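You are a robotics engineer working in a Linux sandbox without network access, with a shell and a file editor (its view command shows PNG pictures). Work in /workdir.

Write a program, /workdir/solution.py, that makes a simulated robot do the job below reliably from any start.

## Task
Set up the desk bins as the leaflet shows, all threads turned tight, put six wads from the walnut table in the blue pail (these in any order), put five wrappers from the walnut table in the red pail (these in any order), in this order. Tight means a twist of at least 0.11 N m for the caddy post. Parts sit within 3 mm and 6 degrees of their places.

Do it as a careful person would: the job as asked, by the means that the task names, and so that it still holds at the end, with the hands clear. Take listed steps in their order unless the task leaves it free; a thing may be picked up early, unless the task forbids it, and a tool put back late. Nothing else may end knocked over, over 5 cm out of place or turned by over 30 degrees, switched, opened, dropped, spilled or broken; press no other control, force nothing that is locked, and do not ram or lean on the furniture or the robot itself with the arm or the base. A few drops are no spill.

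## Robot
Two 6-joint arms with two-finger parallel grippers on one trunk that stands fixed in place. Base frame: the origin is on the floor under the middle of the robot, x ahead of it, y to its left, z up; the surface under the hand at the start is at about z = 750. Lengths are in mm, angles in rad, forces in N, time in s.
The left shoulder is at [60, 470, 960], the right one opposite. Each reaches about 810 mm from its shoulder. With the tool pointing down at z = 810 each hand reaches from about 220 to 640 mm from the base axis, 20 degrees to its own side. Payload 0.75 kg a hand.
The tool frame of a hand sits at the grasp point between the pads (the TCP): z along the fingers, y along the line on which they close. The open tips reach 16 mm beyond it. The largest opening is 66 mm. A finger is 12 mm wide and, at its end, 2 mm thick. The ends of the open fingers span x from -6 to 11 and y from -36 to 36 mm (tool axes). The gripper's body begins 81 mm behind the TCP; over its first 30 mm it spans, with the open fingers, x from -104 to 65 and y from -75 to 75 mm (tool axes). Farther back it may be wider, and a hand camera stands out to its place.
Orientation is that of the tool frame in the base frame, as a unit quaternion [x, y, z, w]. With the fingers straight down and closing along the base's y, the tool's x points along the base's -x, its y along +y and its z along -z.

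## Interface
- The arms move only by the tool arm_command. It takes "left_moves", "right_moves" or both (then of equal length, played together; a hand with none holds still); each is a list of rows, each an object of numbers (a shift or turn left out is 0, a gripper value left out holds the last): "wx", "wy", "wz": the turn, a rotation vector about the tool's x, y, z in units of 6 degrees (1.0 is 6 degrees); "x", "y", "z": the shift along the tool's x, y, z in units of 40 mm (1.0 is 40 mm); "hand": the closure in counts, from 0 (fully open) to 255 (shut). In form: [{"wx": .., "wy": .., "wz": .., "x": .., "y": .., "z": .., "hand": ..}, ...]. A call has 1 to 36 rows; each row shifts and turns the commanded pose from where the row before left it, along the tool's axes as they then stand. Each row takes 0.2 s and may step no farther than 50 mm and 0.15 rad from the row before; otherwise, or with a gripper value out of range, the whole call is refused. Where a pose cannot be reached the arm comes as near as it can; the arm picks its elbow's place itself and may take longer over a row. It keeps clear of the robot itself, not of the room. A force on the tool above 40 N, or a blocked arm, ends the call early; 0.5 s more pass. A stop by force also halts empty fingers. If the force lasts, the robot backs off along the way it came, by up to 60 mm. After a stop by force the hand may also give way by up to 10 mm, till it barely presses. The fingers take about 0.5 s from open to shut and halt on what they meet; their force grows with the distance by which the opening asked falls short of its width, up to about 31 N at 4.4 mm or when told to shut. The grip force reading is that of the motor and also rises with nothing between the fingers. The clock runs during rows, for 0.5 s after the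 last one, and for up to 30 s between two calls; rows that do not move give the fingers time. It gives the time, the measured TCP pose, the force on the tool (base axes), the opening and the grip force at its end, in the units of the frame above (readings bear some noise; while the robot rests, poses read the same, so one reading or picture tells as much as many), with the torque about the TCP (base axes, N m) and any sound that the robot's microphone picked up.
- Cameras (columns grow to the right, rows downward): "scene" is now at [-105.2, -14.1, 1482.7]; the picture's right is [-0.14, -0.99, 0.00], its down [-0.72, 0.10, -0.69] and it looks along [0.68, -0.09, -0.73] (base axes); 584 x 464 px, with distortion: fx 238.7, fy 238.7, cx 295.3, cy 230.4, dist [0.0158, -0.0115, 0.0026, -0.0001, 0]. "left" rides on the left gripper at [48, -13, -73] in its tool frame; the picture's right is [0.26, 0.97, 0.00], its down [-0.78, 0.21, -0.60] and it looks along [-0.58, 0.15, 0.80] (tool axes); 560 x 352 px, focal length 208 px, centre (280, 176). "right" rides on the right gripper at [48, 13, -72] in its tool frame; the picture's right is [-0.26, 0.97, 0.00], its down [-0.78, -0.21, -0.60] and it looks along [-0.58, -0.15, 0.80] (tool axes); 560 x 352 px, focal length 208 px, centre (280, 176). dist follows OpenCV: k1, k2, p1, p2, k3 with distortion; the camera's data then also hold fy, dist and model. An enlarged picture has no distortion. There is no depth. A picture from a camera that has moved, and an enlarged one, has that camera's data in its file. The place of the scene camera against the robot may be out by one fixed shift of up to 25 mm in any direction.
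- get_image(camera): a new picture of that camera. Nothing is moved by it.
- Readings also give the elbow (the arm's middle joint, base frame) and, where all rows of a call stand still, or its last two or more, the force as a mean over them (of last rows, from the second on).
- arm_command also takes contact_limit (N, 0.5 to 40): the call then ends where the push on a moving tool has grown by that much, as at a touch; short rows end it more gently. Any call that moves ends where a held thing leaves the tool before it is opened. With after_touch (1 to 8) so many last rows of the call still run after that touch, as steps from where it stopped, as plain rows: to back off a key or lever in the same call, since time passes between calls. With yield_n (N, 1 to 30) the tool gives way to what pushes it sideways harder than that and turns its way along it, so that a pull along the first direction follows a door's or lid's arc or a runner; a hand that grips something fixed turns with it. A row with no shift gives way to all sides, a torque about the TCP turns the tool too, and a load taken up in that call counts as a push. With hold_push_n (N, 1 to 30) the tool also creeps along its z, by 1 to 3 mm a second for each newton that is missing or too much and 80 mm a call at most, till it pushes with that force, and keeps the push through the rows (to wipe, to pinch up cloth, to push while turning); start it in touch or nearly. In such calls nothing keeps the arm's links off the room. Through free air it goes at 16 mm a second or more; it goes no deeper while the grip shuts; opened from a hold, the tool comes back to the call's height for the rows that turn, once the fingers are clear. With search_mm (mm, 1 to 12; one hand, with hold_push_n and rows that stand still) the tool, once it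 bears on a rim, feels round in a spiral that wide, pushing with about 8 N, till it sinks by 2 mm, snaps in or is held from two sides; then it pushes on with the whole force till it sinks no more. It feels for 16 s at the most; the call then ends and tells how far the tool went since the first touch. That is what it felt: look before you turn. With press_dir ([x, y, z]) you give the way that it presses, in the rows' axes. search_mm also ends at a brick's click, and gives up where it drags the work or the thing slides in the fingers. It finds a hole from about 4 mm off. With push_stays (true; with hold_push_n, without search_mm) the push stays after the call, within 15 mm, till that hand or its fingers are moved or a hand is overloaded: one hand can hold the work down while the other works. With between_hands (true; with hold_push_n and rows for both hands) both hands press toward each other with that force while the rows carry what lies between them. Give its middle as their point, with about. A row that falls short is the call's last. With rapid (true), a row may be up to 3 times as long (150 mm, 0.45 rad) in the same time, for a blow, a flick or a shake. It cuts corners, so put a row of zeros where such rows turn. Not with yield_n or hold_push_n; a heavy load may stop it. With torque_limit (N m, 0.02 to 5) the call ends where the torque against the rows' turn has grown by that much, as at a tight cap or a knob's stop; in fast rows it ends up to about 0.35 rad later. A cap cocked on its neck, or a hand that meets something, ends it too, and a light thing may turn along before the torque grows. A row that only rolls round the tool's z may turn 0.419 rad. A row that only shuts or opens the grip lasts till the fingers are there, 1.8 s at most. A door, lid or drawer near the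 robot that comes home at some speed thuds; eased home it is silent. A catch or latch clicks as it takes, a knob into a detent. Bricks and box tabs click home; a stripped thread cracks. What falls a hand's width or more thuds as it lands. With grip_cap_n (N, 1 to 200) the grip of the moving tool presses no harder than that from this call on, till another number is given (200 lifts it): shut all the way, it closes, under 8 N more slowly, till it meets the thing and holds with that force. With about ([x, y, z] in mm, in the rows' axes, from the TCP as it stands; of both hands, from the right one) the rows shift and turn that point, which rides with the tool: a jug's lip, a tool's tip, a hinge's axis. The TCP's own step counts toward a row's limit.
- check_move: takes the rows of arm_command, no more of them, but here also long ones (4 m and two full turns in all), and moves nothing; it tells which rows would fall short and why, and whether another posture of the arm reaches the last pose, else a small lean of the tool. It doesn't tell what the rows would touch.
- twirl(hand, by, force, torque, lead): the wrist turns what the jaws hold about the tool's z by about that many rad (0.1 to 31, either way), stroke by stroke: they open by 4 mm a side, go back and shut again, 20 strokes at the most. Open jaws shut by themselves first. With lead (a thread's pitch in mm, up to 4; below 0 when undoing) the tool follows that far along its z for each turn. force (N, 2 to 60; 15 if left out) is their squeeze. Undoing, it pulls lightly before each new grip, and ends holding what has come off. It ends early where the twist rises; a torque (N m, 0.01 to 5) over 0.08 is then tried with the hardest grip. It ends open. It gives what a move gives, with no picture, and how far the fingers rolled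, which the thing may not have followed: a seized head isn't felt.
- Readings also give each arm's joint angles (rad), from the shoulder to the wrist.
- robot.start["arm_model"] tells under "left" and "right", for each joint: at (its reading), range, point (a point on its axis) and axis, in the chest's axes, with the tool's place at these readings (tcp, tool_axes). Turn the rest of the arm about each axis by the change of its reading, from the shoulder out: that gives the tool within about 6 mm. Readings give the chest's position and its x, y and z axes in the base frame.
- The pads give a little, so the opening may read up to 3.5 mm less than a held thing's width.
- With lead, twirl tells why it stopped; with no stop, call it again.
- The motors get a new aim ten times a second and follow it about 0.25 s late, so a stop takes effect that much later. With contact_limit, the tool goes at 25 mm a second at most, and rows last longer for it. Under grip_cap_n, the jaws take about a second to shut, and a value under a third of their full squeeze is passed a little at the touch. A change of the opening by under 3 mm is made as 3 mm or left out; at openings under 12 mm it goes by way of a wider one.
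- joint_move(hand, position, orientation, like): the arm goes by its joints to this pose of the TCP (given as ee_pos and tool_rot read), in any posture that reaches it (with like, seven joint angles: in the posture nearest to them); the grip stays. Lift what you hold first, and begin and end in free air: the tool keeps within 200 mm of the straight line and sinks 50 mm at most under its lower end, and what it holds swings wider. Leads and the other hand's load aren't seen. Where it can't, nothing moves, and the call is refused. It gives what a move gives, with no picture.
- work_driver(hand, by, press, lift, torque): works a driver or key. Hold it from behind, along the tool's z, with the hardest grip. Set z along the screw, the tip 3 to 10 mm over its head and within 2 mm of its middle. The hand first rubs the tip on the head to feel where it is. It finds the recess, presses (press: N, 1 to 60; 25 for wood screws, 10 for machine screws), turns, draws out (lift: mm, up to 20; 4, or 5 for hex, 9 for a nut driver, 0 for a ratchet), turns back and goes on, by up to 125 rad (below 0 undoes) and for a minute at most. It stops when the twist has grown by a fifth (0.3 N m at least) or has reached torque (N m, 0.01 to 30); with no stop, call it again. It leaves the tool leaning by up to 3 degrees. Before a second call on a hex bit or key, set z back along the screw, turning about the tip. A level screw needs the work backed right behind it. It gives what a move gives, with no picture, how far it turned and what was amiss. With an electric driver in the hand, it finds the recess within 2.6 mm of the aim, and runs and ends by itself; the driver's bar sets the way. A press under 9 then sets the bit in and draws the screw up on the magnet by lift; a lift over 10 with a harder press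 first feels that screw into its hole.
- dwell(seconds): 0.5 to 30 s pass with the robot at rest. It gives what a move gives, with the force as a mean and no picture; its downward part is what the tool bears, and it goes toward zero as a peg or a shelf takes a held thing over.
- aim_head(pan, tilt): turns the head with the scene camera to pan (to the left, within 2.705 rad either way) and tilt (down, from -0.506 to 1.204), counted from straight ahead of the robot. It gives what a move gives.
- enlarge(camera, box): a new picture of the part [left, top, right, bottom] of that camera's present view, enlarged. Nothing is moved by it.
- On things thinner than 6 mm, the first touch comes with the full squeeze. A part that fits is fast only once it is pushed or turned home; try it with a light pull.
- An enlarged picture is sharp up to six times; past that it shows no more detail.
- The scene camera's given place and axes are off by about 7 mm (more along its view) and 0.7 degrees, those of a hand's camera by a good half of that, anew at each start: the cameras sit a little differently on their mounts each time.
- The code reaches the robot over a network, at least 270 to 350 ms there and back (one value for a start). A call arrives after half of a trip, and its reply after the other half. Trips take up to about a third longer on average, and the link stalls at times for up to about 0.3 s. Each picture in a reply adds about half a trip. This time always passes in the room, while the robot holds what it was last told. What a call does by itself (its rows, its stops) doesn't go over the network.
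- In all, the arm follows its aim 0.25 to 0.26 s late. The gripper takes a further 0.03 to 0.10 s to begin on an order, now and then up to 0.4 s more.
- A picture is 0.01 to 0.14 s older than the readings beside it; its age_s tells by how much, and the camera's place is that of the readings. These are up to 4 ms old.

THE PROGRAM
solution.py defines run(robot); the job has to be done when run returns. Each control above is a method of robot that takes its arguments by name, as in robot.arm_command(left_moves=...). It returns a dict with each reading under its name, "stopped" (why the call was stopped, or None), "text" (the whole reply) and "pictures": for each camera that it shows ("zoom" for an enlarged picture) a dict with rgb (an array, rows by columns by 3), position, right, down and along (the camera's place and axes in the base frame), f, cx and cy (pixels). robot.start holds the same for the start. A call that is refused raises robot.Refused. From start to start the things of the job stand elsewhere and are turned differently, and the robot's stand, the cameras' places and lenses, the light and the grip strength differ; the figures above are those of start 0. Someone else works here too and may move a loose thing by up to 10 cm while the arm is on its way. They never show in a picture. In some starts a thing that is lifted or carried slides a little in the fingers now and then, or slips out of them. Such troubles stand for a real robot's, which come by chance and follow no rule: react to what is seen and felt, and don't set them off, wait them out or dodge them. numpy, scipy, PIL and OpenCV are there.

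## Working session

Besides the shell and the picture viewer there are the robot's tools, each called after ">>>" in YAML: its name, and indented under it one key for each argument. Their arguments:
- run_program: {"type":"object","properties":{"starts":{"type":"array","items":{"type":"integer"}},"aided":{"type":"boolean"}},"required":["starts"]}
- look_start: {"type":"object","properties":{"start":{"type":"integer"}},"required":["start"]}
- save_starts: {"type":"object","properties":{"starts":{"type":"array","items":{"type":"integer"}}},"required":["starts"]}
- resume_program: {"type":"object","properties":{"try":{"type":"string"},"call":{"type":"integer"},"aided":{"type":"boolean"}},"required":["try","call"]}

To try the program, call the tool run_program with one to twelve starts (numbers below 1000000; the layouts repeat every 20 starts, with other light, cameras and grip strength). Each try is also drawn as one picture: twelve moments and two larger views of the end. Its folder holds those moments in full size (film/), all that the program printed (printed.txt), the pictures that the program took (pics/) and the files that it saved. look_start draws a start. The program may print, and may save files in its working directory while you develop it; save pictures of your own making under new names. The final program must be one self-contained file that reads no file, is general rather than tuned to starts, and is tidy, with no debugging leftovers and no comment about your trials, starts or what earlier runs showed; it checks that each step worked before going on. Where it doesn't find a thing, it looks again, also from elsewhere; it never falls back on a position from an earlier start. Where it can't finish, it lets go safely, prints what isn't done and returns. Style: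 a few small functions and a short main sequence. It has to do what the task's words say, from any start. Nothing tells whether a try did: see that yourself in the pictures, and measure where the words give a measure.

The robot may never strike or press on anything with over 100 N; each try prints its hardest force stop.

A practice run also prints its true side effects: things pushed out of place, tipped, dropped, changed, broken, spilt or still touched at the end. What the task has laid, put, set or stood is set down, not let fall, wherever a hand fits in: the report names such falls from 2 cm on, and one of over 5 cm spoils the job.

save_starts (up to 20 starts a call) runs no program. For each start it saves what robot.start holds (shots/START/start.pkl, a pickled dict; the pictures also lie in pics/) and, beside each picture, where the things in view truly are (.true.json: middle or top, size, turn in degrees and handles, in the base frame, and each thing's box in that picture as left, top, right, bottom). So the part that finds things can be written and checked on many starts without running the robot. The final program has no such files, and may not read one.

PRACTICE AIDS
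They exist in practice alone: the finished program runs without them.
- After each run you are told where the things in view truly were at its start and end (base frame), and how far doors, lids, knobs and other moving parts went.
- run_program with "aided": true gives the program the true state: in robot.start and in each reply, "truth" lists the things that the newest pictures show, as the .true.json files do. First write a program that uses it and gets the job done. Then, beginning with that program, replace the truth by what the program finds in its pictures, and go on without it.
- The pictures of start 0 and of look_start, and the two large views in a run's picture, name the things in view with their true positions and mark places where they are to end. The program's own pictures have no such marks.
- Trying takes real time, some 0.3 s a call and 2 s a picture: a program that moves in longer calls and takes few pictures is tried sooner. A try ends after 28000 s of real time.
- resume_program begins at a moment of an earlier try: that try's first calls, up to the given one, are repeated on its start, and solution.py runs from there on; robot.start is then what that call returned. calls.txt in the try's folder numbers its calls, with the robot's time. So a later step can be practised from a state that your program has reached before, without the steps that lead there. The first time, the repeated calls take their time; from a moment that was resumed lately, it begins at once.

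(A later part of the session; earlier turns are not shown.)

```bash
cd /workdir && cat src/70_handling.py src/75_caddy.py
```

```text
# ---------------------------------------------------------------- taking and setting down

STAND_OFF, HEADROOM = 65.0, 40.0  # room for the hand to draw back where it takes a thing, and where it puts it
IN_HAND = np.array([4, 4, 4, 0.006, 0.006, 0.006])
SWIVELS = np.array([0, -12, 12, -25, 25]) * DEG
LEANS, UPRIGHT = np.arange(-60, 61, 10) * DEG, np.zeros(1)
ALL_ROUND, ACROSS = np.arange(0, 360, 15) * DEG, np.arange(-30, 31, 10) * DEG
MID_PAD = slide(x=-2.3)  # a curved wall turns in the fingers unless it meets the pads in their middle


@dataclass(eq=False)
class Grips:
    """Poses of the tool in a part's frame, the opening to come with, the widths that mean a hold, and each pose's cost."""
    poses: np.ndarray
    opening: float
    widths: tuple
    costs: np.ndarray = 0.0
    sweep: bool = False
    margin: float = 3.0

    def __post_init__(self):
        self.costs = self.costs + 1.5 * np.arccos(np.clip(-self.poses[:, 2, 2], -1, 1)) ** 2

    def upright(self):
        return Grips(self.poses[self.poses[:, 2, 2] < -0.99], self.opening, self.widths)


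def from_above(places, leans=LEANS):
    """Tool poses at these places that close along their y, either way round, and lean about it."""
    return (np.reshape(places, (-1, 1, 1, 4, 4)) @ DOWN @ spin(Z, np.array([[0], [np.pi]])) @ spin(Y, leans)).reshape(-1, 4, 4)


def all_round(radius, z, slope=0.0):
    return spin(Z, ALL_ROUND) @ slide(0, radius, z) @ spin(X, -slope)


def resting(poses, opening, height):
    """The tool poses, raised till the lower fingertip is at this height."""
    tips = apply(poses, block((-3.5, 8), (-opening / 2 - 2, opening / 2 + 2), (16,)))
    return slide(z=height - tips[..., 2].min(1)) @ poses


def litter_grips(turns, leans):
    turn, offset = block(turns, (-5, 0, 5)).T
    poses = resting(from_above(slide(offset) @ spin(Z, turn), leans), 66, 2.5)
    return Grips(poses, 66, (12, 58), np.repeat(0.8 * turn ** 2 + abs(offset) / 30, 2 * len(leans)), sweep=True)


def sign_grips(side):
    """By an upper corner, with the hand leaning far out to that side and its camera low."""
    poses = slide(25 * side, 0, 41) @ spin(Z, np.pi * (side > 0)) @ DOWN @ spin(Y, np.array([-52, -56, -60]) * DEG)
    return Grips(poses, 13, (1.5, 7), np.array([1, 0, 0]), margin=0)


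GRIPS = {'pail': Grips(from_above(all_round(56.2, 113, 4.4 * DEG), LEANS[1:-1]) @ MID_PAD, 30, (0.3, 9)),
         'ring': Grips(resting(from_above(all_round(57.6, 0)), 0, 3), 34, (5, 16)),
         'knob': Grips(from_above(all_round(0, 24)[:12], LEANS[1:-1]), 62, (33, 43)),
         'post': Grips(from_above(all_round(0, 92)[:12], LEANS[2:-2]), 46, (17, 25)),
         'sign': sign_grips(1),
         'wad': litter_grips(np.arange(-90, 76, 15) * DEG, LEANS),
         'wrapper': litter_grips(ACROSS, UPRIGHT)}
ASLANT = litter_grips(ACROSS, LEANS)  # a last resort, as leaning fingers have a poor hold of a wrapper


def grips_of(part):
    return BY_ONE_WALL if part is CADDY else GRIPS[part.name.split()[-1]]


def merits(bench, arm, part, place, grips, wanted, room=HEADROOM):
    """How well each wanted grip serves with the part at this place; minus infinity where it does not."""
    merit = np.full(len(grips.poses), -np.inf)
    rows = np.flatnonzero(wanted)
    angles = arm.angles_for(place @ grips.poses[rows, None] @ slide(z=[0, -25, -room]))
    free = leeway(angles).min(1) * (np.ptp(angles, axis=1).max(1) < 1)
    rows, angles, free = rows[free > 0.02], angles[free > 0.02], free[free > 0.02]
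    gaps = bench.room({part: place}).clearance(arm, angles, grips.opening, enough=12).reshape(-1, 3).min(1)
    merit[rows] = np.where(gaps > grips.margin, gaps / 12 + 2 * np.minimum(free, 0.3), -np.inf)
    return merit


def choose(bench, part, grips, arms, places=None, start=None):
    """The best arm, grip and place for taking the part from where it is, or from start, to one of the places; or None."""
    options = []
    for arm in arms:
        merit = merits(bench, arm, part, bench.poses[part] if start is None else start, grips, np.ones(len(grips.poses)), STAND_OFF)
        merit += bench.vary(0.15, len(merit)) - grips.costs
        best = np.isfinite(merit) & (merit >= np.sort(merit)[-min(len(merit), 400 // len([0] if places is None else places) + 20)])
        for place in [None] if places is None else places:
            total = merit if place is None else merit + merits(bench, arm, part, place, grips, best)
            options.append((total.max(), arm, grips.poses[total.argmax()], place))
    merit, *choice = max(options, key=lambda option: option[0])
    return choice if np.isfinite(merit) else None


def choose_along(bench, part, grips, track):
    """The best arm and grip for leading the part along a track of poses; or None."""
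    options = []
    for arm in bench.arms:
        jumps = abs(np.diff(arm.angles_for(track[:, None] @ grips.poses), axis=0)).max((0, 2))
        merit = np.where(jumps < 0.6, bench.vary(0.15, len(jumps)) - grips.costs, -np.inf)
        for place in track:
            merit += 2 * merits(bench, arm, part, place, grips, np.isfinite(merit), STAND_OFF) / len(track)
        options.append((merit.max(), arm, grips.poses[merit.argmax()]))
    merit, *choice = max(options, key=lambda option: option[0])
    return choice if np.isfinite(merit) else None


def examine(bench, arm, part):
    """Measures a part with the hand's camera; tells whether it was where it had been thought to be."""
    guess = bench.poses[part]
    if part.name in ('wad', 'wrapper'):
        view = arm.look(apply(guess, circle(70, 10)))
        found = TableMap(view, guess[0, 3] + np.array([-75, 75]), guess[1, 3] + np.array([-75, 75]), bench.kit()).litter(bench.leaflet)
        pose = min((pose for name, pose in found if name == part.name), key=lambda pose: distance(pose, guess), default=None)
        if pose is None:
            bench.decoys.append(guess)
        else:
            pose = on_table(*pose[:2, 3], yaw_of(guess) + (part.name == 'wrapper') * wrap(2 * (yaw_of(pose) - yaw_of(guess))) / 2)
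    else:
        view, shape = arm.look(apply(guess, part.corners * [1.2, 1.2, 1])), bench.shape(part)
        if part in SIGNS:  # the hand's camera sees it edge on, and tells only how far ahead it is
            pose = match(bench.look(apply(guess, circle(60, 20))), shape, guess)
            pose = pose if pose is None else fit([(view, shape)], pose, AHEAD, (6, 3, 1.5))[0]
        else:
            pose = match(view, in_any_colour(shape) if bench.failures % 4 == 3 and part is not CADDY else shape, guess)
    if pose is None:
        if part is not CADDY:
            del bench.poses[part]
        raise Trouble(f'the {part.name} is no longer where it was')
    bench.poses[part] = pose
    return distance(pose, guess) < 15 and abs(wrap(yaw_of(pose) - yaw_of(guess))) < 20 * DEG


def sweep_up(arm):
    """Shuts the fingers gently with their tips on the table, to catch a thing that is widest at its foot."""
    step = arm.angles_for(slide(z=-2) @ arm.pose) - arm.angles
    for _ in range(10):
        if arm.force[Z] < 5.5:
            arm.send([arm.aim + step])
    arm.grip(0, grip_cap_n=12)
    arm.relax()


def approach(bench, arm, part, grip):
    """Brings the open hand before the part and looks at it; gives False if it has moved and must be thought over."""
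    park(bench, but=arm)
    arm.grip(66)
    travel(bench, arm, arm.angles_for(bench.poses[part] @ grip @ slide(z=-STAND_OFF)))
    return examine(bench, arm, part)


def close_in(bench, arm, part, grips, grip):
    """Brings the fingers round the part and shuts them; gives False if it has moved."""
    if not approach(bench, arm, part, grip):
        return False
    tool = bench.poses[part] @ grip
    arm.grip(grips.opening)
    arm.go(tool @ slide(z=-28))
    arm.settle(tool @ slide(z=-28), 3.5 if grips.sweep else 1.5)
    arm.go(tool, 8, contact_limit=10)
    if np.linalg.norm(change_between(arm.pose, tool)[:3]) > (13 if grips.sweep else 7):
        arm.go(tool @ slide(z=-STAND_OFF))
        raise Trouble(f'the fingers met something on their way to the {part.name}')
    if grips.sweep:
        sweep_up(arm)
    arm.load, arm.load_pose = part, inverse(arm.pose) @ bench.poses.pop(part)
    arm.grip(0, grip_cap_n=20 if grips.sweep else 200)
    if not grips.widths[0] < arm.opening < grips.widths[1]:
        release(bench, arm, grips.opening)
        raise Trouble(f'the fingers missed the {part.name}')
    return True


def take(bench, arm, part, grips, grip):
    if not close_in(bench, arm, part, grips, grip):
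        return False
    start = arm.pose
    stopped = arm.go(slide(z=15) @ start, 6)
    if stopped or arm.opening < grips.widths[0]:
        if stopped:
            arm.go(start, 6, contact_limit=8)
        release(bench, arm, grips.opening)
        raise Trouble(f'the {part.name} did not come up')
    if part.sunk:
        arm.go(slide(z=part.sunk + 15) @ start, 10)
    return True


def between(start, end, count=12):
    return np.array([nudged(start, share * change_between(start, end)) for share in np.linspace(0, 1, count)])


def lead_to(bench, part, grips, goal):
    """Slides the part to the goal without lifting it; gives False if no grip serves all the way."""
    choice = choose_along(bench, part, grips, between(bench.poses[part], goal))
    if choice and close_in(bench, choice[0], part, grips, choice[1]):
        arm = choice[0]
        arm.follow(arm.angles_for(between(arm.pose @ arm.load_pose, goal) @ inverse(arm.load_pose)), 12)
        if part is CADDY:
            arm.insist(holding(arm, goal))
        release(bench, arm, grips.opening)
        bench.poses[part] = goal
    return bool(choice)


def release(bench, arm, opening):
    """Lets go of the load where it is and backs out."""
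    arm.relax()
    bench.poses[arm.load], arm.load = arm.pose @ arm.load_pose, None
    arm.back_out(opening)


def strain(arm, pose):
    """How unlikely it is that the load has come to this pose: it swivels between the pads more readily than it slides or tips."""
    moved = change_between(np.eye(4), inverse(arm.pose) @ pose @ inverse(arm.load_pose))
    return 0.05 + np.linalg.norm(moved[:3]) / 120 + 0.7 * np.hypot(moved[3], moved[5]) + 0.15 * abs(moved[4])


def locate_load(bench, arm, sunk=0.0):
    """Measures how the part lies in the hand, with the hand's camera and the scene camera together."""
    part, guess = replace(arm.load, sunk=sunk), arm.pose @ arm.load_pose
    corners = apply(guess, part.corners * 1.2)
    if arm.load in (KNOB, POST):  # their gloss takes on other colours
        part = in_any_colour(part)
    sights = [(arm.look(corners), part)]
    if arm.load is not KNOB:  # which the hand hides from the scene camera
        sights.append((bench.look(corners), part))
    pose, share = fit(sights, guess, IN_HAND, (4, 3, 2, 1.2))
    for swivel in SWIVELS if share < (0.5 if arm.load is POST else 0.8) else ():
        other, better = fit(sights, arm.pose @ spin(Y, swivel) @ arm.load_pose, FREE, (12, 8, 4, 2, 1.2))
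        if better - strain(arm, other) > share:
            pose, share = other, better - strain(arm, other)
    if share < 0.35:
        raise Trouble(f'the {part.name} is not seen in the hand')
    arm.load_pose = inverse(arm.pose) @ pose


def holding(arm, place, above=0.0):
    """The tool's pose that has the load so far above a place."""
    return slide(z=above) @ place @ inverse(arm.load_pose)


def set_down(bench, arm, place):
    opening = grips_of(arm.load).opening
    travel(bench, arm, arm.angles_for(holding(arm, place, 22)))
    if arm.load in LOOSE:
        locate_load(bench, arm)
        arm.go(holding(arm, place, 12))
    arm.go(holding(arm, place, -1.5 if arm.load in LOOSE else 7), 8, contact_limit=8)
    release(bench, arm, opening)


def free_spots(bench, part, near, keep_out=None):
    """Bare places on the table for the part, the nearest to a point first."""
    spots = bench.map.bare_spots(min(part.radius + 12, 70))
    points = np.insert(spots, 2, TABLE + 10, axis=1)[:, None]
    spots = spots[bench.room({part: None}).gaps(points, 120, 0)[:, 0] > part.radius + 22]
    spots = spots[(spots[:, 0] > PLATFORM_X + part.radius + 25) & (spots[:, 0] < 700)]
    if keep_out is not None:
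        spots = spots[depth_in(keep_out, spots) < -part.radius]
    return spots[np.argsort(np.linalg.norm(spots - near, axis=1))]


def shift_to(bench, part, spots, suits):
    """Moves the part to the first of the spots where it can be put so that it suits; gives False if there is none."""
    start, grips, refused = bench.poses[part], grips_of(part), []
    arms = [arm for arm in bench.arms if choose(bench, part, grips, [arm])]
    for spot in spots if arms else ():
        if len(refused) < 25 and all(np.linalg.norm(spot - other) > 35 for other in refused):
            places = [place for place in on_table(*spot, yaw_of(start) + ALL_ROUND[::3]) if suits(place)]
            choice = choose(bench, part, grips, arms, places) if places else None
            if choice:
                arm, grip, place = choice
                if take(bench, arm, part, grips, grip):
                    set_down(bench, arm, place)
                return True
            refused.append(spot)
    return False


def stays_clear(room, track, points):
    """Tells whether these points, led along a track of poses, keep off all things or come no nearer to them."""
    gaps = room.gaps(apply(track, points), table=0).min(1)
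    return gaps.min() > min(gaps[0] - 2, 8)


def in_easy_reach(arm, spots, farthest=540):
    away = np.linalg.norm(spots - arm.shoulder[:2, 3], axis=1)
    return (away > 270) & (away < farthest)


def pick_for(bench, part, grips, arm, places=None):
    """Takes the part with a grip that serves for one of the places, setting it down on the way if need be."""
    for _ in range(5):
        if arm.load is part:
            return
        if part not in bench.poses:
            raise Trouble(f'the {part.name} is not to be seen')
        choice = choose(bench, part, grips, [arm], places)
        if choice:
            take(bench, arm, part, grips, choice[1])
            continue
        for farthest in () if part.sunk else (540, 600, 660, 700):
            spots = free_spots(bench, part, bench.poses[part][:2, 3])
            if shift_to(bench, part, spots[in_easy_reach(arm, spots, farthest)], lambda place: choose(bench, part, grips, [arm], places, place)):
                break
        else:
            raise Trouble(f'there is no way to take the {part.name}')
    raise Trouble(f'the {part.name} could not be taken')


def best_place(bench, arm, places):
    """The place that is best to reach with the load as it is held."""
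    grip = Grips(inverse(arm.load_pose)[None], grips_of(arm.load).opening, ())
    return max(places, key=lambda place: max(merits(bench, arm, arm.load, place, grip, [True])[0], -9)
               - 0.2 * abs(arm.angles_for(holding(arm, place)) - arm.angles).max())


def put_aside(bench, arm):
    """Sets the load down on a free spot."""
    travel(bench, arm, arm.home)
    bench.survey()
    spots = free_spots(bench, arm.load, arm.pose[:2, 3])
    spots = spots[in_easy_reach(arm, spots, 620)]
    places = [place for spot in spots[::1 + len(spots) // 8] for place in on_table(*spot, ALL_ROUND[::3])]
    if not places:
        raise Trouble(f'there is no room for the {arm.load.name}')
    set_down(bench, arm, best_place(bench, arm, places))


def hand_over(bench, giver, taker, grips, meeting, place):
    """The taker takes the giver's load in the air, with a grip that serves for the place."""
    part = giver.load
    travel(bench, giver, giver.angles_for(holding(giver, meeting)))
    locate_load(bench, giver)
    giver.settle(holding(giver, meeting), 1.5)
    bench.poses[part] = giver.pose @ giver.load_pose
    choice = choose(bench, part, grips, [taker], place[None])
    if not (choice and close_in(bench, taker, part, grips, choice[1])):
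        raise Trouble(f'the {part.name} cannot be handed over')
    release(bench, giver, grips.opening)
    del bench.poses[part]


# ---------------------------------------------------------------- bringing the caddy within reach of both arms

WORK_X, WORK_YAW, TURNING_X = 346.0, -90 * DEG, 400.0
BY_BOTH_WELLS = Grips(from_above(slide(0, WELL_Y, 28) @ spin(Z, np.pi / 2), LEANS[2:-2]), 66, (50, 60))
BY_ONE_WALL = Grips(resting(from_above(slide([[-WELL_X], [WELL_X]], WELL_Y) @ all_round(54.5, 0)) @ MID_PAD, 0, PLATE + 5), 26, (2.5, 10))
BY_ONE_WALL.costs += np.linalg.norm(BY_ONE_WALL.poses[:, :2, 3], axis=1) / 40
FOOTPRINT = box_points((-150, 150), (-74, 74), (10, 25))


def workplace(bench):
    """The caddy's place: as far to the right of the middle as the right hand needs to stand upright over the post."""
    places = on_table(WORK_X, np.arange(0, -61, -5), WORK_YAW)
    elbow = bench.right.angles_for(places @ SEATS[POST] @ GRIPS['post'].upright().poses[0] @ slide(z=-HEADROOM))[:, 2]
    return places[np.argmax(np.minimum(elbow, 0.62))]


def turn_to_go(pose):
    return wrap(WORK_YAW - yaw_of(pose))


def caddy_lane(pose, goal):
    """The outline of the ground that the caddy will cross, and that the hands need beside it."""
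    areas = [apply(pose, FOOTPRINT * [1.1, 1, 1]), apply(goal, FOOTPRINT * [1.25, 1.2, 1])]
    if abs(turn_to_go(pose)) > 35 * DEG:
        areas.append(circle(180, 0, TURNING_X))
    return cv2.convexHull(np.vstack(areas)[:, :2].astype(np.float32))[:, 0]


def clear_lane(bench):
    """Moves the small things out of the caddy's way as far as it can, each to the side of the arm that will need it."""
    lane = caddy_lane(bench.poses[CADDY], workplace(bench))
    behind = bench.poses[CADDY][0, 3] + 40
    for _ in range(20):
        in_way = [part for part, pose in bench.poses.items() if part is not CADDY and part is not RACK and not part.sunk
                  and depth_in(lane, pose[None, :2, 3])[0] > -min(part.radius, 30) and pose[0, 3] < behind]
        if not (any(move_aside(bench, part, lane, wanted) for wanted in (True, False) for part in in_way)
                or any(rake_free(bench, part) for part in in_way if part not in LOOSE)):
            return


def move_aside(bench, part, lane, to_its_side):
    arm = bench.arm_for(part)
    spots = free_spots(bench, part, np.array([330, 330 * arm.sign]) if to_its_side else bench.poses[part][:2, 3], lane)
    return shift_to(bench, part, spots[in_easy_reach(arm, spots)] if to_its_side else spots, lambda place: True)


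def next_stages(pose, goal):
    """Where the caddy might go next and by which grips, the best first."""
    x, y, yaw, turn = pose[0, 3], pose[1, 3], yaw_of(pose), turn_to_go(pose)
    if abs(turn) < 35 * DEG:
        yield goal, BY_BOTH_WELLS
        if x < TURNING_X + 40:
            yield goal, BY_ONE_WALL
    else:
        for grips, share in itertools.product((BY_BOTH_WELLS, BY_ONE_WALL), (1, 0.5)):
            if x < TURNING_X + 40:
                yield on_table(TURNING_X, 0, yaw + share * np.clip(turn, -100 * DEG, 100 * DEG)), grips
        yield on_table(TURNING_X, 0, yaw), BY_BOTH_WELLS
    for grips, step, share in itertools.product((BY_BOTH_WELLS, BY_ONE_WALL), (130, 70), (1, 0.4)):
        if x > TURNING_X + 20:
            yield on_table(max(x - step, TURNING_X), y * share, yaw), grips
    yield on_table(x + 15, y + np.sign(y) * 40, yaw), BY_ONE_WALL


def drag_once(bench):
    """Takes the caddy a stage on; litter that could not be cleared is pushed along if there is no way past it."""
    for passed_over in ((CADDY,), (CADDY, *bench.litter('wad', 'wrapper'))):
        others = bench.room(dict.fromkeys(passed_over))
        for goal, grips in next_stages(bench.poses[CADDY], workplace(bench)):
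            if stays_clear(others, between(bench.poses[CADDY], goal), FOOTPRINT) and lead_to(bench, CADDY, grips, goal):
                return bench.place_caddy(bench.poses[CADDY])
    raise Trouble('there is no way to draw the caddy nearer')


def fetch_caddy(bench, slack):
    for _ in range(8):
        look_round(bench)
        if (abs(change_between(bench.poses[CADDY], workplace(bench))) < slack * np.array([7, 12, 1, 1, 1, 5 * DEG])).all():
            return
        clear_lane(bench)
        drag_once(bench)
    raise Trouble('the caddy does not come to its place')
```

```bash
cd /workdir && cat src/40_arm.py src/50_bench.py
```

```text
# ---------------------------------------------------------------- the arms

UPPER_ARM, FOREARM, HAND = 305.9, 300.0, 199.7
JOINT_AXES = (Z, Y, Y, Z, Y, Z)
LOWEST = np.array([-2.2, -1.2, 0.36, -2.4, 0.25, -3.04])
HIGHEST = np.array([2.2, 1.39, 2.6, 2.4, 2.10, 3.04])
DOWN = spin(Y, np.pi)
STICTION = np.array([0.16, 0.7, 0.4, 0.16, 0.22, 0.18]) * DEG  # how far each joint trails its command
STIFFNESS = np.array([61, 252, 240, 47, 135, 30]) * 1000  # N mm/rad
SWAY = np.outer([-2.2, 2, -1.8, 1.6, -1.4, 1.2, -1, 0.8, -0.6, 0.4, 0], STICTION * [1, 1, -1, 1, 1, 1])
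ERROR_SPREAD = np.r_[np.array([0.7, 0.7, 0.9, 2.5, 2.5, 3.5]) * DEG,  # offsets of the joints
                     12, 12, 10, 0.5 * DEG, 0.5 * DEG,  # place of the shoulder
                     0.4, 0.4, 0.8, 0.2 * DEG, 0.2 * DEG, 0.2 * DEG]  # place of the camera
FINGER = np.array([(16, -3.5, 8, 0, 2), (-20, -14, 16, 3, 18), (-47, -26, 26, 5, 28), (-80, -26, 26, 5, 28)])  # z, xs, ys
HAND_BOXES = (((-20, 35), (-75, 75), (-115, -79)), ((35, 65), (-38, 38), (-105, -72)),
              ((-104, -20), (-38, 38), (-160, -105)), ((-38, 38), (-38, 38), (-200, -115)))


def joint_frames(angles):
    """The frames of the six joints and of the tool, seen from the shoulder."""
    frames, pose = [], np.eye(4)
    for k, (axis, length) in enumerate(zip(JOINT_AXES, (0, UPPER_ARM, FOREARM, 0, 0, HAND))):
        frames.append(pose @ spin(axis, angles[..., k]))
        pose = frames[-1] @ slide(z=length)
    return frames + [pose]


def joint_angles(tool, least_bend=0.0):
    """The angles that give the tool this pose, seen from the shoulder; a stretched arm where it is too far."""
    x, y, z = np.moveaxis(tool[..., :3, 3] - HAND * tool[..., :3, 2], -1, 0)
    bend = np.arccos(np.clip((x * x + y * y + z * z - UPPER_ARM ** 2 - FOREARM ** 2) / (2 * UPPER_ARM * FOREARM), -1, 1))
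    swing, bend = np.arctan2(y, x), np.maximum(bend, least_bend)
    lift = np.arctan2(np.hypot(x, y), z) - np.arctan2(FOREARM * np.sin(bend), UPPER_ARM + FOREARM * np.cos(bend))
    wrist = spin(Y, -lift - bend) @ spin(Z, -swing) @ tool
    return np.stack([swing, lift, bend, np.arctan2(wrist[..., 1, 2], wrist[..., 0, 2]),
                     np.arccos(np.clip(wrist[..., 2, 2], -1, 1)), np.arctan2(wrist[..., 2, 1], -wrist[..., 2, 0])], -1)


def droop(angles):
    """How far the arm's weight pulls each joint from its command."""
    outreach = np.linalg.norm(joint_frames(angles)[-1][..., :2, 3], axis=-1)
    return (np.array([0, 0.1, 0.35, 0, 0, 0]) + np.multiply.outer(outreach, [0, 0.0019, 0, 0, 0, 0])) * DEG


def leeway(angles):
    """How far the joints are from the nearest end of their ranges."""
    return np.minimum(angles - LOWEST, HIGHEST - angles).min(-1)


def paced(aims, speed):
    """Joint angles along a path through the aims, for each row of at most so many mm."""
    aims = np.vstack([np.linspace(a, b, 2 + int(abs(b - a).max() / 0.02))[:-1] for a, b in zip(aims, aims[1:])] + [aims[-1]])
    poses = joint_frames(aims)[-1]
    steps = change_between(poses[:-1], poses[1:])
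    spent = np.cumsum(np.maximum(np.linalg.norm(steps[:, :3], axis=1) / speed, np.linalg.norm(steps[:, 3:], axis=1) / 0.14))
    marks = np.linspace(0, spent[-1], 2 + int(spent[-1]))[1:]
    return np.stack([np.interp(marks, np.r_[0, spent], column) for column in aims.T], 1)


def finger_points(opening, side, depths=(16, 9, 2, -6, -14, -23, -34, -47, -63, -80)):
    sections = np.stack([np.interp(np.negative(depths), -FINGER[:, 0], column) for column in FINGER.T], 1)
    points = np.vstack([block((left, (left + right) / 2, right), (inner, outer), (z,)) for z, left, right, inner, outer in sections])
    return (points + [0, opening / 2, 0]) * [1, side, 1]


def finger_edges(view, opening, pose):
    """The outline of the fingertips in the hand's camera; pose is that of the tool, taken about the camera."""
    lines = (((13.9, 13.7, -11), (8.85, 2.8, 14.2), 12), ((6.6, 0, 16), (-2, 0, 16), 6), ((-1.8, 0.07, 14.2), (-13.9, 3.4, -20), 12))
    for (start, end, count), side in itertools.product(lines, (1, -1)):
        points = (np.linspace(start, end, count) + [0, opening / 2, 0]) * [1, side, 1] - view.pose[:3, 3]
        along = unit(np.gradient(view.project(apply(pose, points)), axis=0))
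        yield 'any', points, along @ [[0, 1], [-1, 0]]


def camera_pose(picture):
    return frame(picture['position'], np.stack([picture['right'], picture['down'], picture['along']], 1))


def zoom(robot, camera, wide, pixels, margin=8):
    """An enlarged picture that holds these pixels of the camera's wide view."""
    size = np.array(wide.rgb.shape[1::-1], float)
    pixels = np.clip(pixels + 0.5, 0, size)
    extent = size * np.clip(((np.ptp(pixels, axis=0) + 2 * margin) / size).max(), 0.07, 1)
    corner = np.clip((pixels.min(0) + pixels.max(0) - extent) / 2, 0, size - extent)
    return robot.enlarge(camera=camera, box=[*map(float, corner), *map(float, corner + extent)])['pictures']['zoom']


class Arm:
    """Moves an arm to true poses, making up for its calibrated errors and for the friction in its joints."""

    def __init__(self, robot, side):
        self.robot, self.side, self.sign = robot, side, 1 if side == 'left' else -1
        self.shoulder = slide(60, 470 * self.sign, 960)
        self.given_mount = frame((48.1, -12.7 * self.sign, -72.7), np.transpose(
            [[0.256 * self.sign, 0.9666, 0], [-0.7755, 0.2054 * self.sign, -0.597], [-0.5772, 0.1528 * self.sign, 0.8022]]))
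        self.mount = self.given_mount
        self.wide = View(robot.start['pictures'][side], self.mount)
        self.error, self.sightings = np.zeros(len(ERROR_SPREAD)), []
        self.home = joint_angles(slide(220, 50 * self.sign, 120) @ DOWN)
        self.load, self.load_pose = None, None  # the part in the hand and its pose in the tool's frame
        self.snapped = False
        self.read(robot.start)
        self.aim, self.trim = self.angles - droop(self.angles), np.zeros(6)  # the command, and what it needs beyond the droop

    def read(self, reply):
        tool = frame(reply[f'{self.side}_ee_pos'], Rotation.from_quat(reply[f'{self.side}_tool_rot']).as_matrix())
        self.angles = joint_angles(inverse(self.shoulder) @ tool)
        self.opening, self.force = reply[f'{self.side}_grip_width'], np.array(reply[f'{self.side}_contact_force'])
        self.twist = reply[f'{self.side}_wrist_torque'][Z]
        self.snapped |= 'snap' in str(reply.get('heard'))
        return reply

    def true_frames(self, angles, error=None):
        error = self.error if error is None else error
        base = nudged(self.shoulder, np.r_[error[6:11], 0])
        return [base @ pose for pose in joint_frames(angles + error[:6])]

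    def angles_for(self, pose, least_bend=0.0):
        base = nudged(self.shoulder, np.r_[self.error[6:11], 0])
        return joint_angles(inverse(base) @ pose, least_bend) - self.error[:6]

    def bearing(self, pose):
        return np.arctan2(pose[..., 1, 3] - self.shoulder[1, 3], pose[..., 0, 3] - self.shoulder[0, 3])

    @property
    def pose(self):
        return self.true_frames(self.angles)[-1]

    def command(self, rows, **options):
        reply = self.read(self.robot.arm_command(**{f'{self.side}_moves': rows}, **options))
        if reply['stopped'] or 'out of reach' in reply['text']:
            self.aim = self.angles - droop(self.angles) + self.trim
        if self.load and 'left the tool' in str(reply['stopped']):
            name, self.load = self.load.name, None
            self.back_out(min(self.opening + 16, 66))
            raise Trouble(f'the {name} has slipped out of the fingers')
        return reply

    def send(self, aims, **options):
        """Runs the command through these joint angles, one to a row; gives why it was stopped, or None."""
        poses = joint_frames(np.vstack([self.aim, aims]))[-1]
        steps = change_between(np.eye(4), inverse(poses[:-1]) @ poses[1:]) / np.repeat([40, 6 * DEG], 3)
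        rows = [dict(zip(('x', 'y', 'z', 'wx', 'wy', 'wz'), map(float, step))) for step in steps]
        for first in range(0, len(rows), 36):
            reply = self.command(rows[first:first + 36], **options)
            if reply['stopped'] or 'out of reach' in reply['text']:
                return reply['stopped'] or 'out of reach'
        self.aim = aims[-1]
        return None

    def give(self, force):
        """How far the joints give under this force on the tool."""
        *joints, tool = self.true_frames(self.angles)
        levers = [np.cross(joint[:3, axis], tool[:3, 3] - joint[:3, 3]) for joint, axis in zip(joints, JOINT_AXES)]
        return np.array(levers) @ force / STIFFNESS

    def weigh(self):
        """Takes the trim of the two joints that bear the arm from the force reading."""
        self.trim[1:3] = (self.aim + self.give(self.force) + droop(self.angles) - self.angles)[1:3]

    def follow(self, path, speed=40, push=0.0, **options):
        """Moves through a list of joint angles at so many mm a row; the command leads each joint by its friction."""
        path = np.vstack([self.angles, path])
        lead = self.trim - droop(path[1:]) + STICTION * np.tanh(np.diff(path, axis=0) / (0.1 * DEG)) - self.give([0, 0, push])
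        aims = np.vstack([self.aim, np.stack([path[:-1] + lead, path[1:] + lead], 1).reshape(-1, 6)])
        return self.send(paced(aims, speed), **options)

    def line(self, start, end):
        """The joint angles along the straight line between two poses, or as near to it as the arm reaches."""
        change = change_between(start, end)
        count = 2 + int(max(np.linalg.norm(change[:3]) / 20, np.linalg.norm(change[3:]) / 0.15))
        return self.angles_for(np.array([nudged(start, change * share) for share in np.linspace(0, 1, count)]), LOWEST[2] - 0.06)

    def go(self, pose, speed=15, **options):
        return self.follow(self.line(self.pose, pose)[1:], speed, **options)

    def settle(self, pose, tolerance=0.9, tries=3):
        """Corrects the command until the tool has come to this pose; a fading sway frees the joints from their friction."""
        goal = self.angles_for(pose, LOWEST[2] - 0.06)
        for _ in range(tries):
            off = change_between(self.pose, pose)
            if max(*abs(off[:3] / [1, 1, 2]), 100 * np.linalg.norm(off[3:])) < tolerance or self.send(goal - droop(goal) + self.trim + SWAY):
                break
            self.trim = self.trim + 0.7 * (goal - self.angles)

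    def insist(self, pose):
        """Leads the command on by what the tool lacks of this pose on the level, as when friction holds its load back."""
        for _ in range(4):
            off = change_between(self.pose, pose) * [1, 1, 0, 0, 0, 1]
            if np.linalg.norm(off[:2]) > 2.5 or abs(off[5]) > 1.5 * DEG:
                self.send(paced([self.aim, self.aim + self.angles_for(nudged(self.pose, off)) - self.angles], 12))

    def roll(self, angle, step, **options):
        """Turns the last joint alone to this angle, by so much a row."""
        aims = np.linspace(self.aim, np.r_[self.aim[:5], angle], 2 + int(abs(angle - self.aim[5]) / step))
        return self.send(np.vstack([aims[1:], aims[-1]]), **options)

    def relax(self):
        """Takes the command back to where the tool is, so that it presses on nothing; the last joint keeps its aim."""
        self.weigh()
        self.send(paced(np.array([self.aim, np.r_[(self.angles - droop(self.angles) + self.trim)[:5], self.aim[5]]]), 20))

    def grip(self, opening, **options):
        """Opens the fingers that far; 0 shuts them on what lies between."""
        if opening == 0 or abs(opening - self.opening) > 2:
            self.command([{'hand': float(np.interp(opening, (0, 19, 35, 50, 66), (255, 180, 120, 60, 0)))}], **options)
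        return self.opening

    def back_out(self, opening):
        self.grip(opening)
        self.go(self.pose @ slide(z=-45))

    def rest_at(self, angles):
        """Ends a move with a joint move, after which the commanded pose is known again."""
        tool = self.shoulder @ joint_frames(angles)[-1]
        with contextlib.suppress(self.robot.Refused):
            self.read(self.robot.joint_move(hand=self.side, position=tool[:3, 3].tolist(),
                                            orientation=Rotation.from_matrix(tool[:3, :3]).as_quat().tolist()))
            self.aim, self.trim = angles, np.zeros(6)

    def hide(self, view, whole_arm=False):
        """Marks where the fingers, or all of the arm, stand in a view."""
        for side in (1, -1):
            fingers = finger_points(self.opening - 1.6, side, (16, -20, -48)) * [1.1, 1.04, 1.03]
            view.cover(apply(self.pose, fingers), view.hidden)
        if whole_arm:
            frames = self.true_frames(self.angles)
            for pose, box in [(frames[-1], box) for box in HAND_BOXES] + [(frames[2], ((-42, 42), (-42, 42), (0, FOREARM + 40)))]:
                view.cover(apply(pose, block(*box)), view.hidden)
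        return view

    def look(self, points):
        """An enlarged view of these points from the hand's camera."""
        picture = zoom(self.robot, self.side, self.wide, self.wide.project(apply(inverse(self.pose), points)))
        self.angles = joint_angles(inverse(self.shoulder) @ camera_pose(picture) @ inverse(self.given_mount))
        return self.hide(View(picture, self.pose @ nudged(self.mount, self.error[11:])))

    def find_fingers(self):
        """Finds where the camera sits on the hand, from its pictures of the fingertips."""
        sights = []
        for opening in (36, 50, 66):
            self.grip(opening)
            picture = zoom(self.robot, self.side, self.wide, self.wide.project(block((-15, 20), (-46, 46), (-5, 16))))
            sights.append((View(picture, self.given_mount), self.opening))
        self.mount = fit_mount(sights, self.given_mount)

    def calibrate(self):
        """Fits the arm's errors to all sightings: joint angles, a landmark's pose in the camera and its true pose."""
        angles, seen, true = map(np.array, zip(*self.sightings))

        def misses(scaled):
            error = scaled * ERROR_SPREAD
            off = change_between(true, self.true_frames(angles, error)[-1] @ nudged(self.mount, error[11:]) @ seen)
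            return np.r_[(off / [0.6, 0.6, 0.8, 0.3 * DEG, 0.3 * DEG, 0.15 * DEG]).ravel(), scaled]

        self.error = least_squares(misses, self.error / ERROR_SPREAD, loss='soft_l1', f_scale=1.5).x * ERROR_SPREAD


def fit_mount(sights, mount):
    guess = slide(*mount[:3, 3])
    shifts = block(*[np.arange(-11, 11.1)] * 3)
    scores = 0
    for view, opening in sights:
        for _, points, normals in finger_edges(view, opening, guess):
            pixels = view.project(apply(guess, points[::2]) + shifts[:, None])
            step = sample(view.rgb, pixels + 4 * normals[::2]) - sample(view.rgb, pixels - 4 * normals[::2])
            scores = scores + np.minimum(np.linalg.norm(step, axis=2), 25).sum(1)
    found, share = fit(sights, slide(*shifts[scores.argmax()]) @ guess, np.repeat([3, 0.15 * DEG], 3), (1.5, 1, 0.6), finger_edges)
    return guess @ inverse(found) @ mount


# ---------------------------------------------------------------- what is where on the table

LOOSE = (BLUE_PAIL, RED_PAIL, YELLOW_RING, GREEN_RING, KNOB, RED_SIGN, BLUE_SIGN, POST)
TABLE_X, TABLE_Y = (205, 880), (-760, 760)


class Bench:
    """The robot, and the poses of all things as they were last seen."""

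    def __init__(self, robot):
        self.robot = robot
        self.left, self.right = self.arms = Arm(robot, 'left'), Arm(robot, 'right')
        self.poses, self.mounted = {}, set()
        self.wide = self.map = None
        self.decoys = []  # places where the table only looks like litter to the scene camera
        self.failures, self.chance = 0, np.random.default_rng(0)
        self.leaflet = np.array([[TABLE_X[1], -100], [TABLE_X[1], 100], [TABLE_X[1] + 50, 0]])

    def vary(self, spread, count):
        """Random numbers that grow with the failures of the present step, so that no try repeats the last."""
        return self.chance.normal(0, spread * min(self.failures, 3), count)

    def aim_head(self):
        self.robot.aim_head(pan=0, tilt=0.85)
        picture = self.robot.get_image(camera='scene')['pictures']['scene']
        self.wide = View(picture, camera_pose(picture))

    def scene_view(self, picture):
        view = View(picture, self.wide.pose)
        for arm in self.arms:
            arm.hide(view, whole_arm=True)
        return view

    def look(self, points, margin=4):
        """An enlarged view of these points from the scene camera."""
        return self.scene_view(zoom(self.robot, 'scene', self.wide, self.wide.project(points), margin))

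    def overview(self):
        pixels = self.wide.project(block(TABLE_X, TABLE_Y, (TABLE, TABLE + 20)))
        (left, top), (right, bottom) = np.clip([pixels.min(0), pixels.max(0)], 0, self.wide.rgb.shape[1::-1])
        cuts = np.linspace(left, right, 4)
        tiles = [zoom(self.robot, 'scene', self.wide, np.array([[a, top - 6], [b, bottom]]), 3) for a, b in zip(cuts, cuts[1:])]
        return self.scene_view(stitch(tiles))

    def place_caddy(self, pose):
        self.poses[CADDY] = on_table(*pose[:2, 3], yaw_of(pose))
        self.poses.update({part: self.poses[CADDY] @ SEATS[part] for part in self.mounted})

    def shape(self, part):
        """The part as it shows now."""
        if part is CADDY:
            return assembly(self.mounted)
        if RING_OF.get(part) in self.mounted:
            part_to_ring = inverse(SEATS[part]) @ SEATS[RING_OF[part]]
            pieces = part.pieces + [piece.moved(part_to_ring) for piece in RING_OF[part].pieces]
            return replace(part, pieces=pieces, sunk=hidden_foot(part))
        return replace(part, sunk=hidden_foot(part)) if part in self.mounted else part

    def find_caddy(self, view, spread=ON_TABLE):
        """The caddy's pose: near where it was, or else where its blue and its red side show."""
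        shape = self.shape(CADDY)
        sides = (blobs(view, view.mask(part.colour), TABLE + (75 if part in self.mounted else PLATE), 900) for part in (BLUE_PAIL, RED_PAIL))
        guesses = [on_table(*(blue + red)[:2] / 2, np.arctan2(*(red - blue)[1::-1])) @ slide(y=-WELL_Y)
                   for blue, red in itertools.product(*sides) if abs(np.linalg.norm((red - blue)[:2]) - 2 * WELL_X) < 25]
        best, best_share = None, 0.4
        for guess in (self.poses.get(CADDY), search(view, shape, guesses, 20)[1]):
            if guess is not None and best_share < 0.6:
                pose, share = fit([(self.look(apply(guess, shape.corners)), shape)], guess, spread, (10, 7, 4, 2) * 2 + (1.2, 1.2))
                if share > best_share:
                    best, best_share = pose, share
        if best is None:
            raise Trouble('the caddy is not to be seen')
        return best

    def find(self, part, view):
        """Seeks a loose part on the whole table; the colour of parts that were found before is passed over."""
        lift = RACK_FLOOR if part.sunk else 0
        seeds = blobs(view, view.mask(part.colour), TABLE + lift + (part.height + part.sunk) / 2, 250)
        if part is POST and BLUE_SIGN in self.poses:
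            seeds = np.vstack([seeds, apply(self.poses[BLUE_SIGN], [0, 35, 0])])
        seeds = [seed for seed in seeds if TABLE_X[0] < seed[0] < TABLE_X[1] and TABLE_Y[0] < seed[1] < TABLE_Y[1]]
        found = [search(view, part, [on_table(*seed[:2], yaw, lift) for yaw in part.yaws], part.radius + 20) for seed in seeds]
        for _, guess in sorted((match for match in found if match[0] > 0.25), key=lambda match: -match[0]):
            pose, share = fit([(view, part)], guess, ON_TABLE)
            if 0.3 < share < 0.55:
                pose, share = fit([(self.look(apply(pose, part.corners), 8), part)], pose, ON_TABLE)
            if share > 0.45:
                return pose
        return None

    def survey(self):
        """Looks at the whole table and finds the loose parts and the litter anew, but for what an arm hides."""
        view = self.overview()
        caddy = self.find_caddy(view)
        self.poses = {part: pose for part, pose in self.poses.items() if part not in (self.left.load, self.right.load)
                      and (part in (CADDY, RACK) or (view.silhouette(part, pose) & view.hidden).any())}
        self.place_caddy(caddy)
        for part in (*self.poses, *(part for part in LOOSE if part not in (*self.mounted, self.left.load, self.right.load))):
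            pose = self.poses[part] if part in self.poses else self.find(part, view)
            if pose is not None:
                self.poses[part] = pose
                if part is not RACK:
                    area = cv2.dilate(view.silhouette(part, pose, above=part.sunk), disc(5))
                    for colour in {piece.colour for piece in part.pieces}:
                        view.mask(colour)[area > 0] = 0
        for part, offset in ((BLUE_SIGN, 0), (RED_SIGN, 35)):
            if part in self.poses and part not in self.mounted:
                self.poses[RACK] = self.poses[part] @ slide(0, offset, -RACK_FLOOR)
        if BLUE_SIGN not in self.poses and RED_SIGN in self.poses and RED_SIGN not in self.mounted:
            self.poses[BLUE_SIGN] = self.poses[RACK] @ slide(z=RACK_FLOOR)  # hidden behind the red one
        self.map = TableMap(view, TABLE_X, TABLE_Y, self.poses, whole_table=True)
        self.leaflet = cv2.convexHull(np.vstack([self.leaflet, self.map.leaflet()]).astype(np.float32))[:, 0]
        self.note_litter(self.map, self.decoys)

    def note_litter(self, table_map, passed_over=()):
        known = [*passed_over, *(self.poses[piece] for piece in self.litter('wad', 'wrapper'))]
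        for name, pose in table_map.litter(self.leaflet):
            if TABLE_X[0] < pose[0, 3] < TABLE_X[1] - 60 and all(distance(pose, other) > 38 for other in known):
                self.poses[scrap(name)] = pose

    def kit(self):
        return {part: pose for part, pose in self.poses.items() if part in (CADDY, RACK, *LOOSE)}

    def room(self, changes=()):
        """The room as it is, or with some things elsewhere or, for None, gone."""
        changes = dict(changes)
        if CADDY in changes:
            changes.update({part: None if changes[CADDY] is None else changes[CADDY] @ SEATS[part] for part in self.mounted})
        return Room({part: pose for part, pose in {**self.poses, **changes}.items() if pose is not None}, self.leaflet)

    def arm_for(self, part):
        return self.left if part in (KNOB, BLUE_PAIL, YELLOW_RING) or part.name == 'wad' else self.right

    def litter(self, *names):
        return [part for part in self.poses if part.name in names]
```

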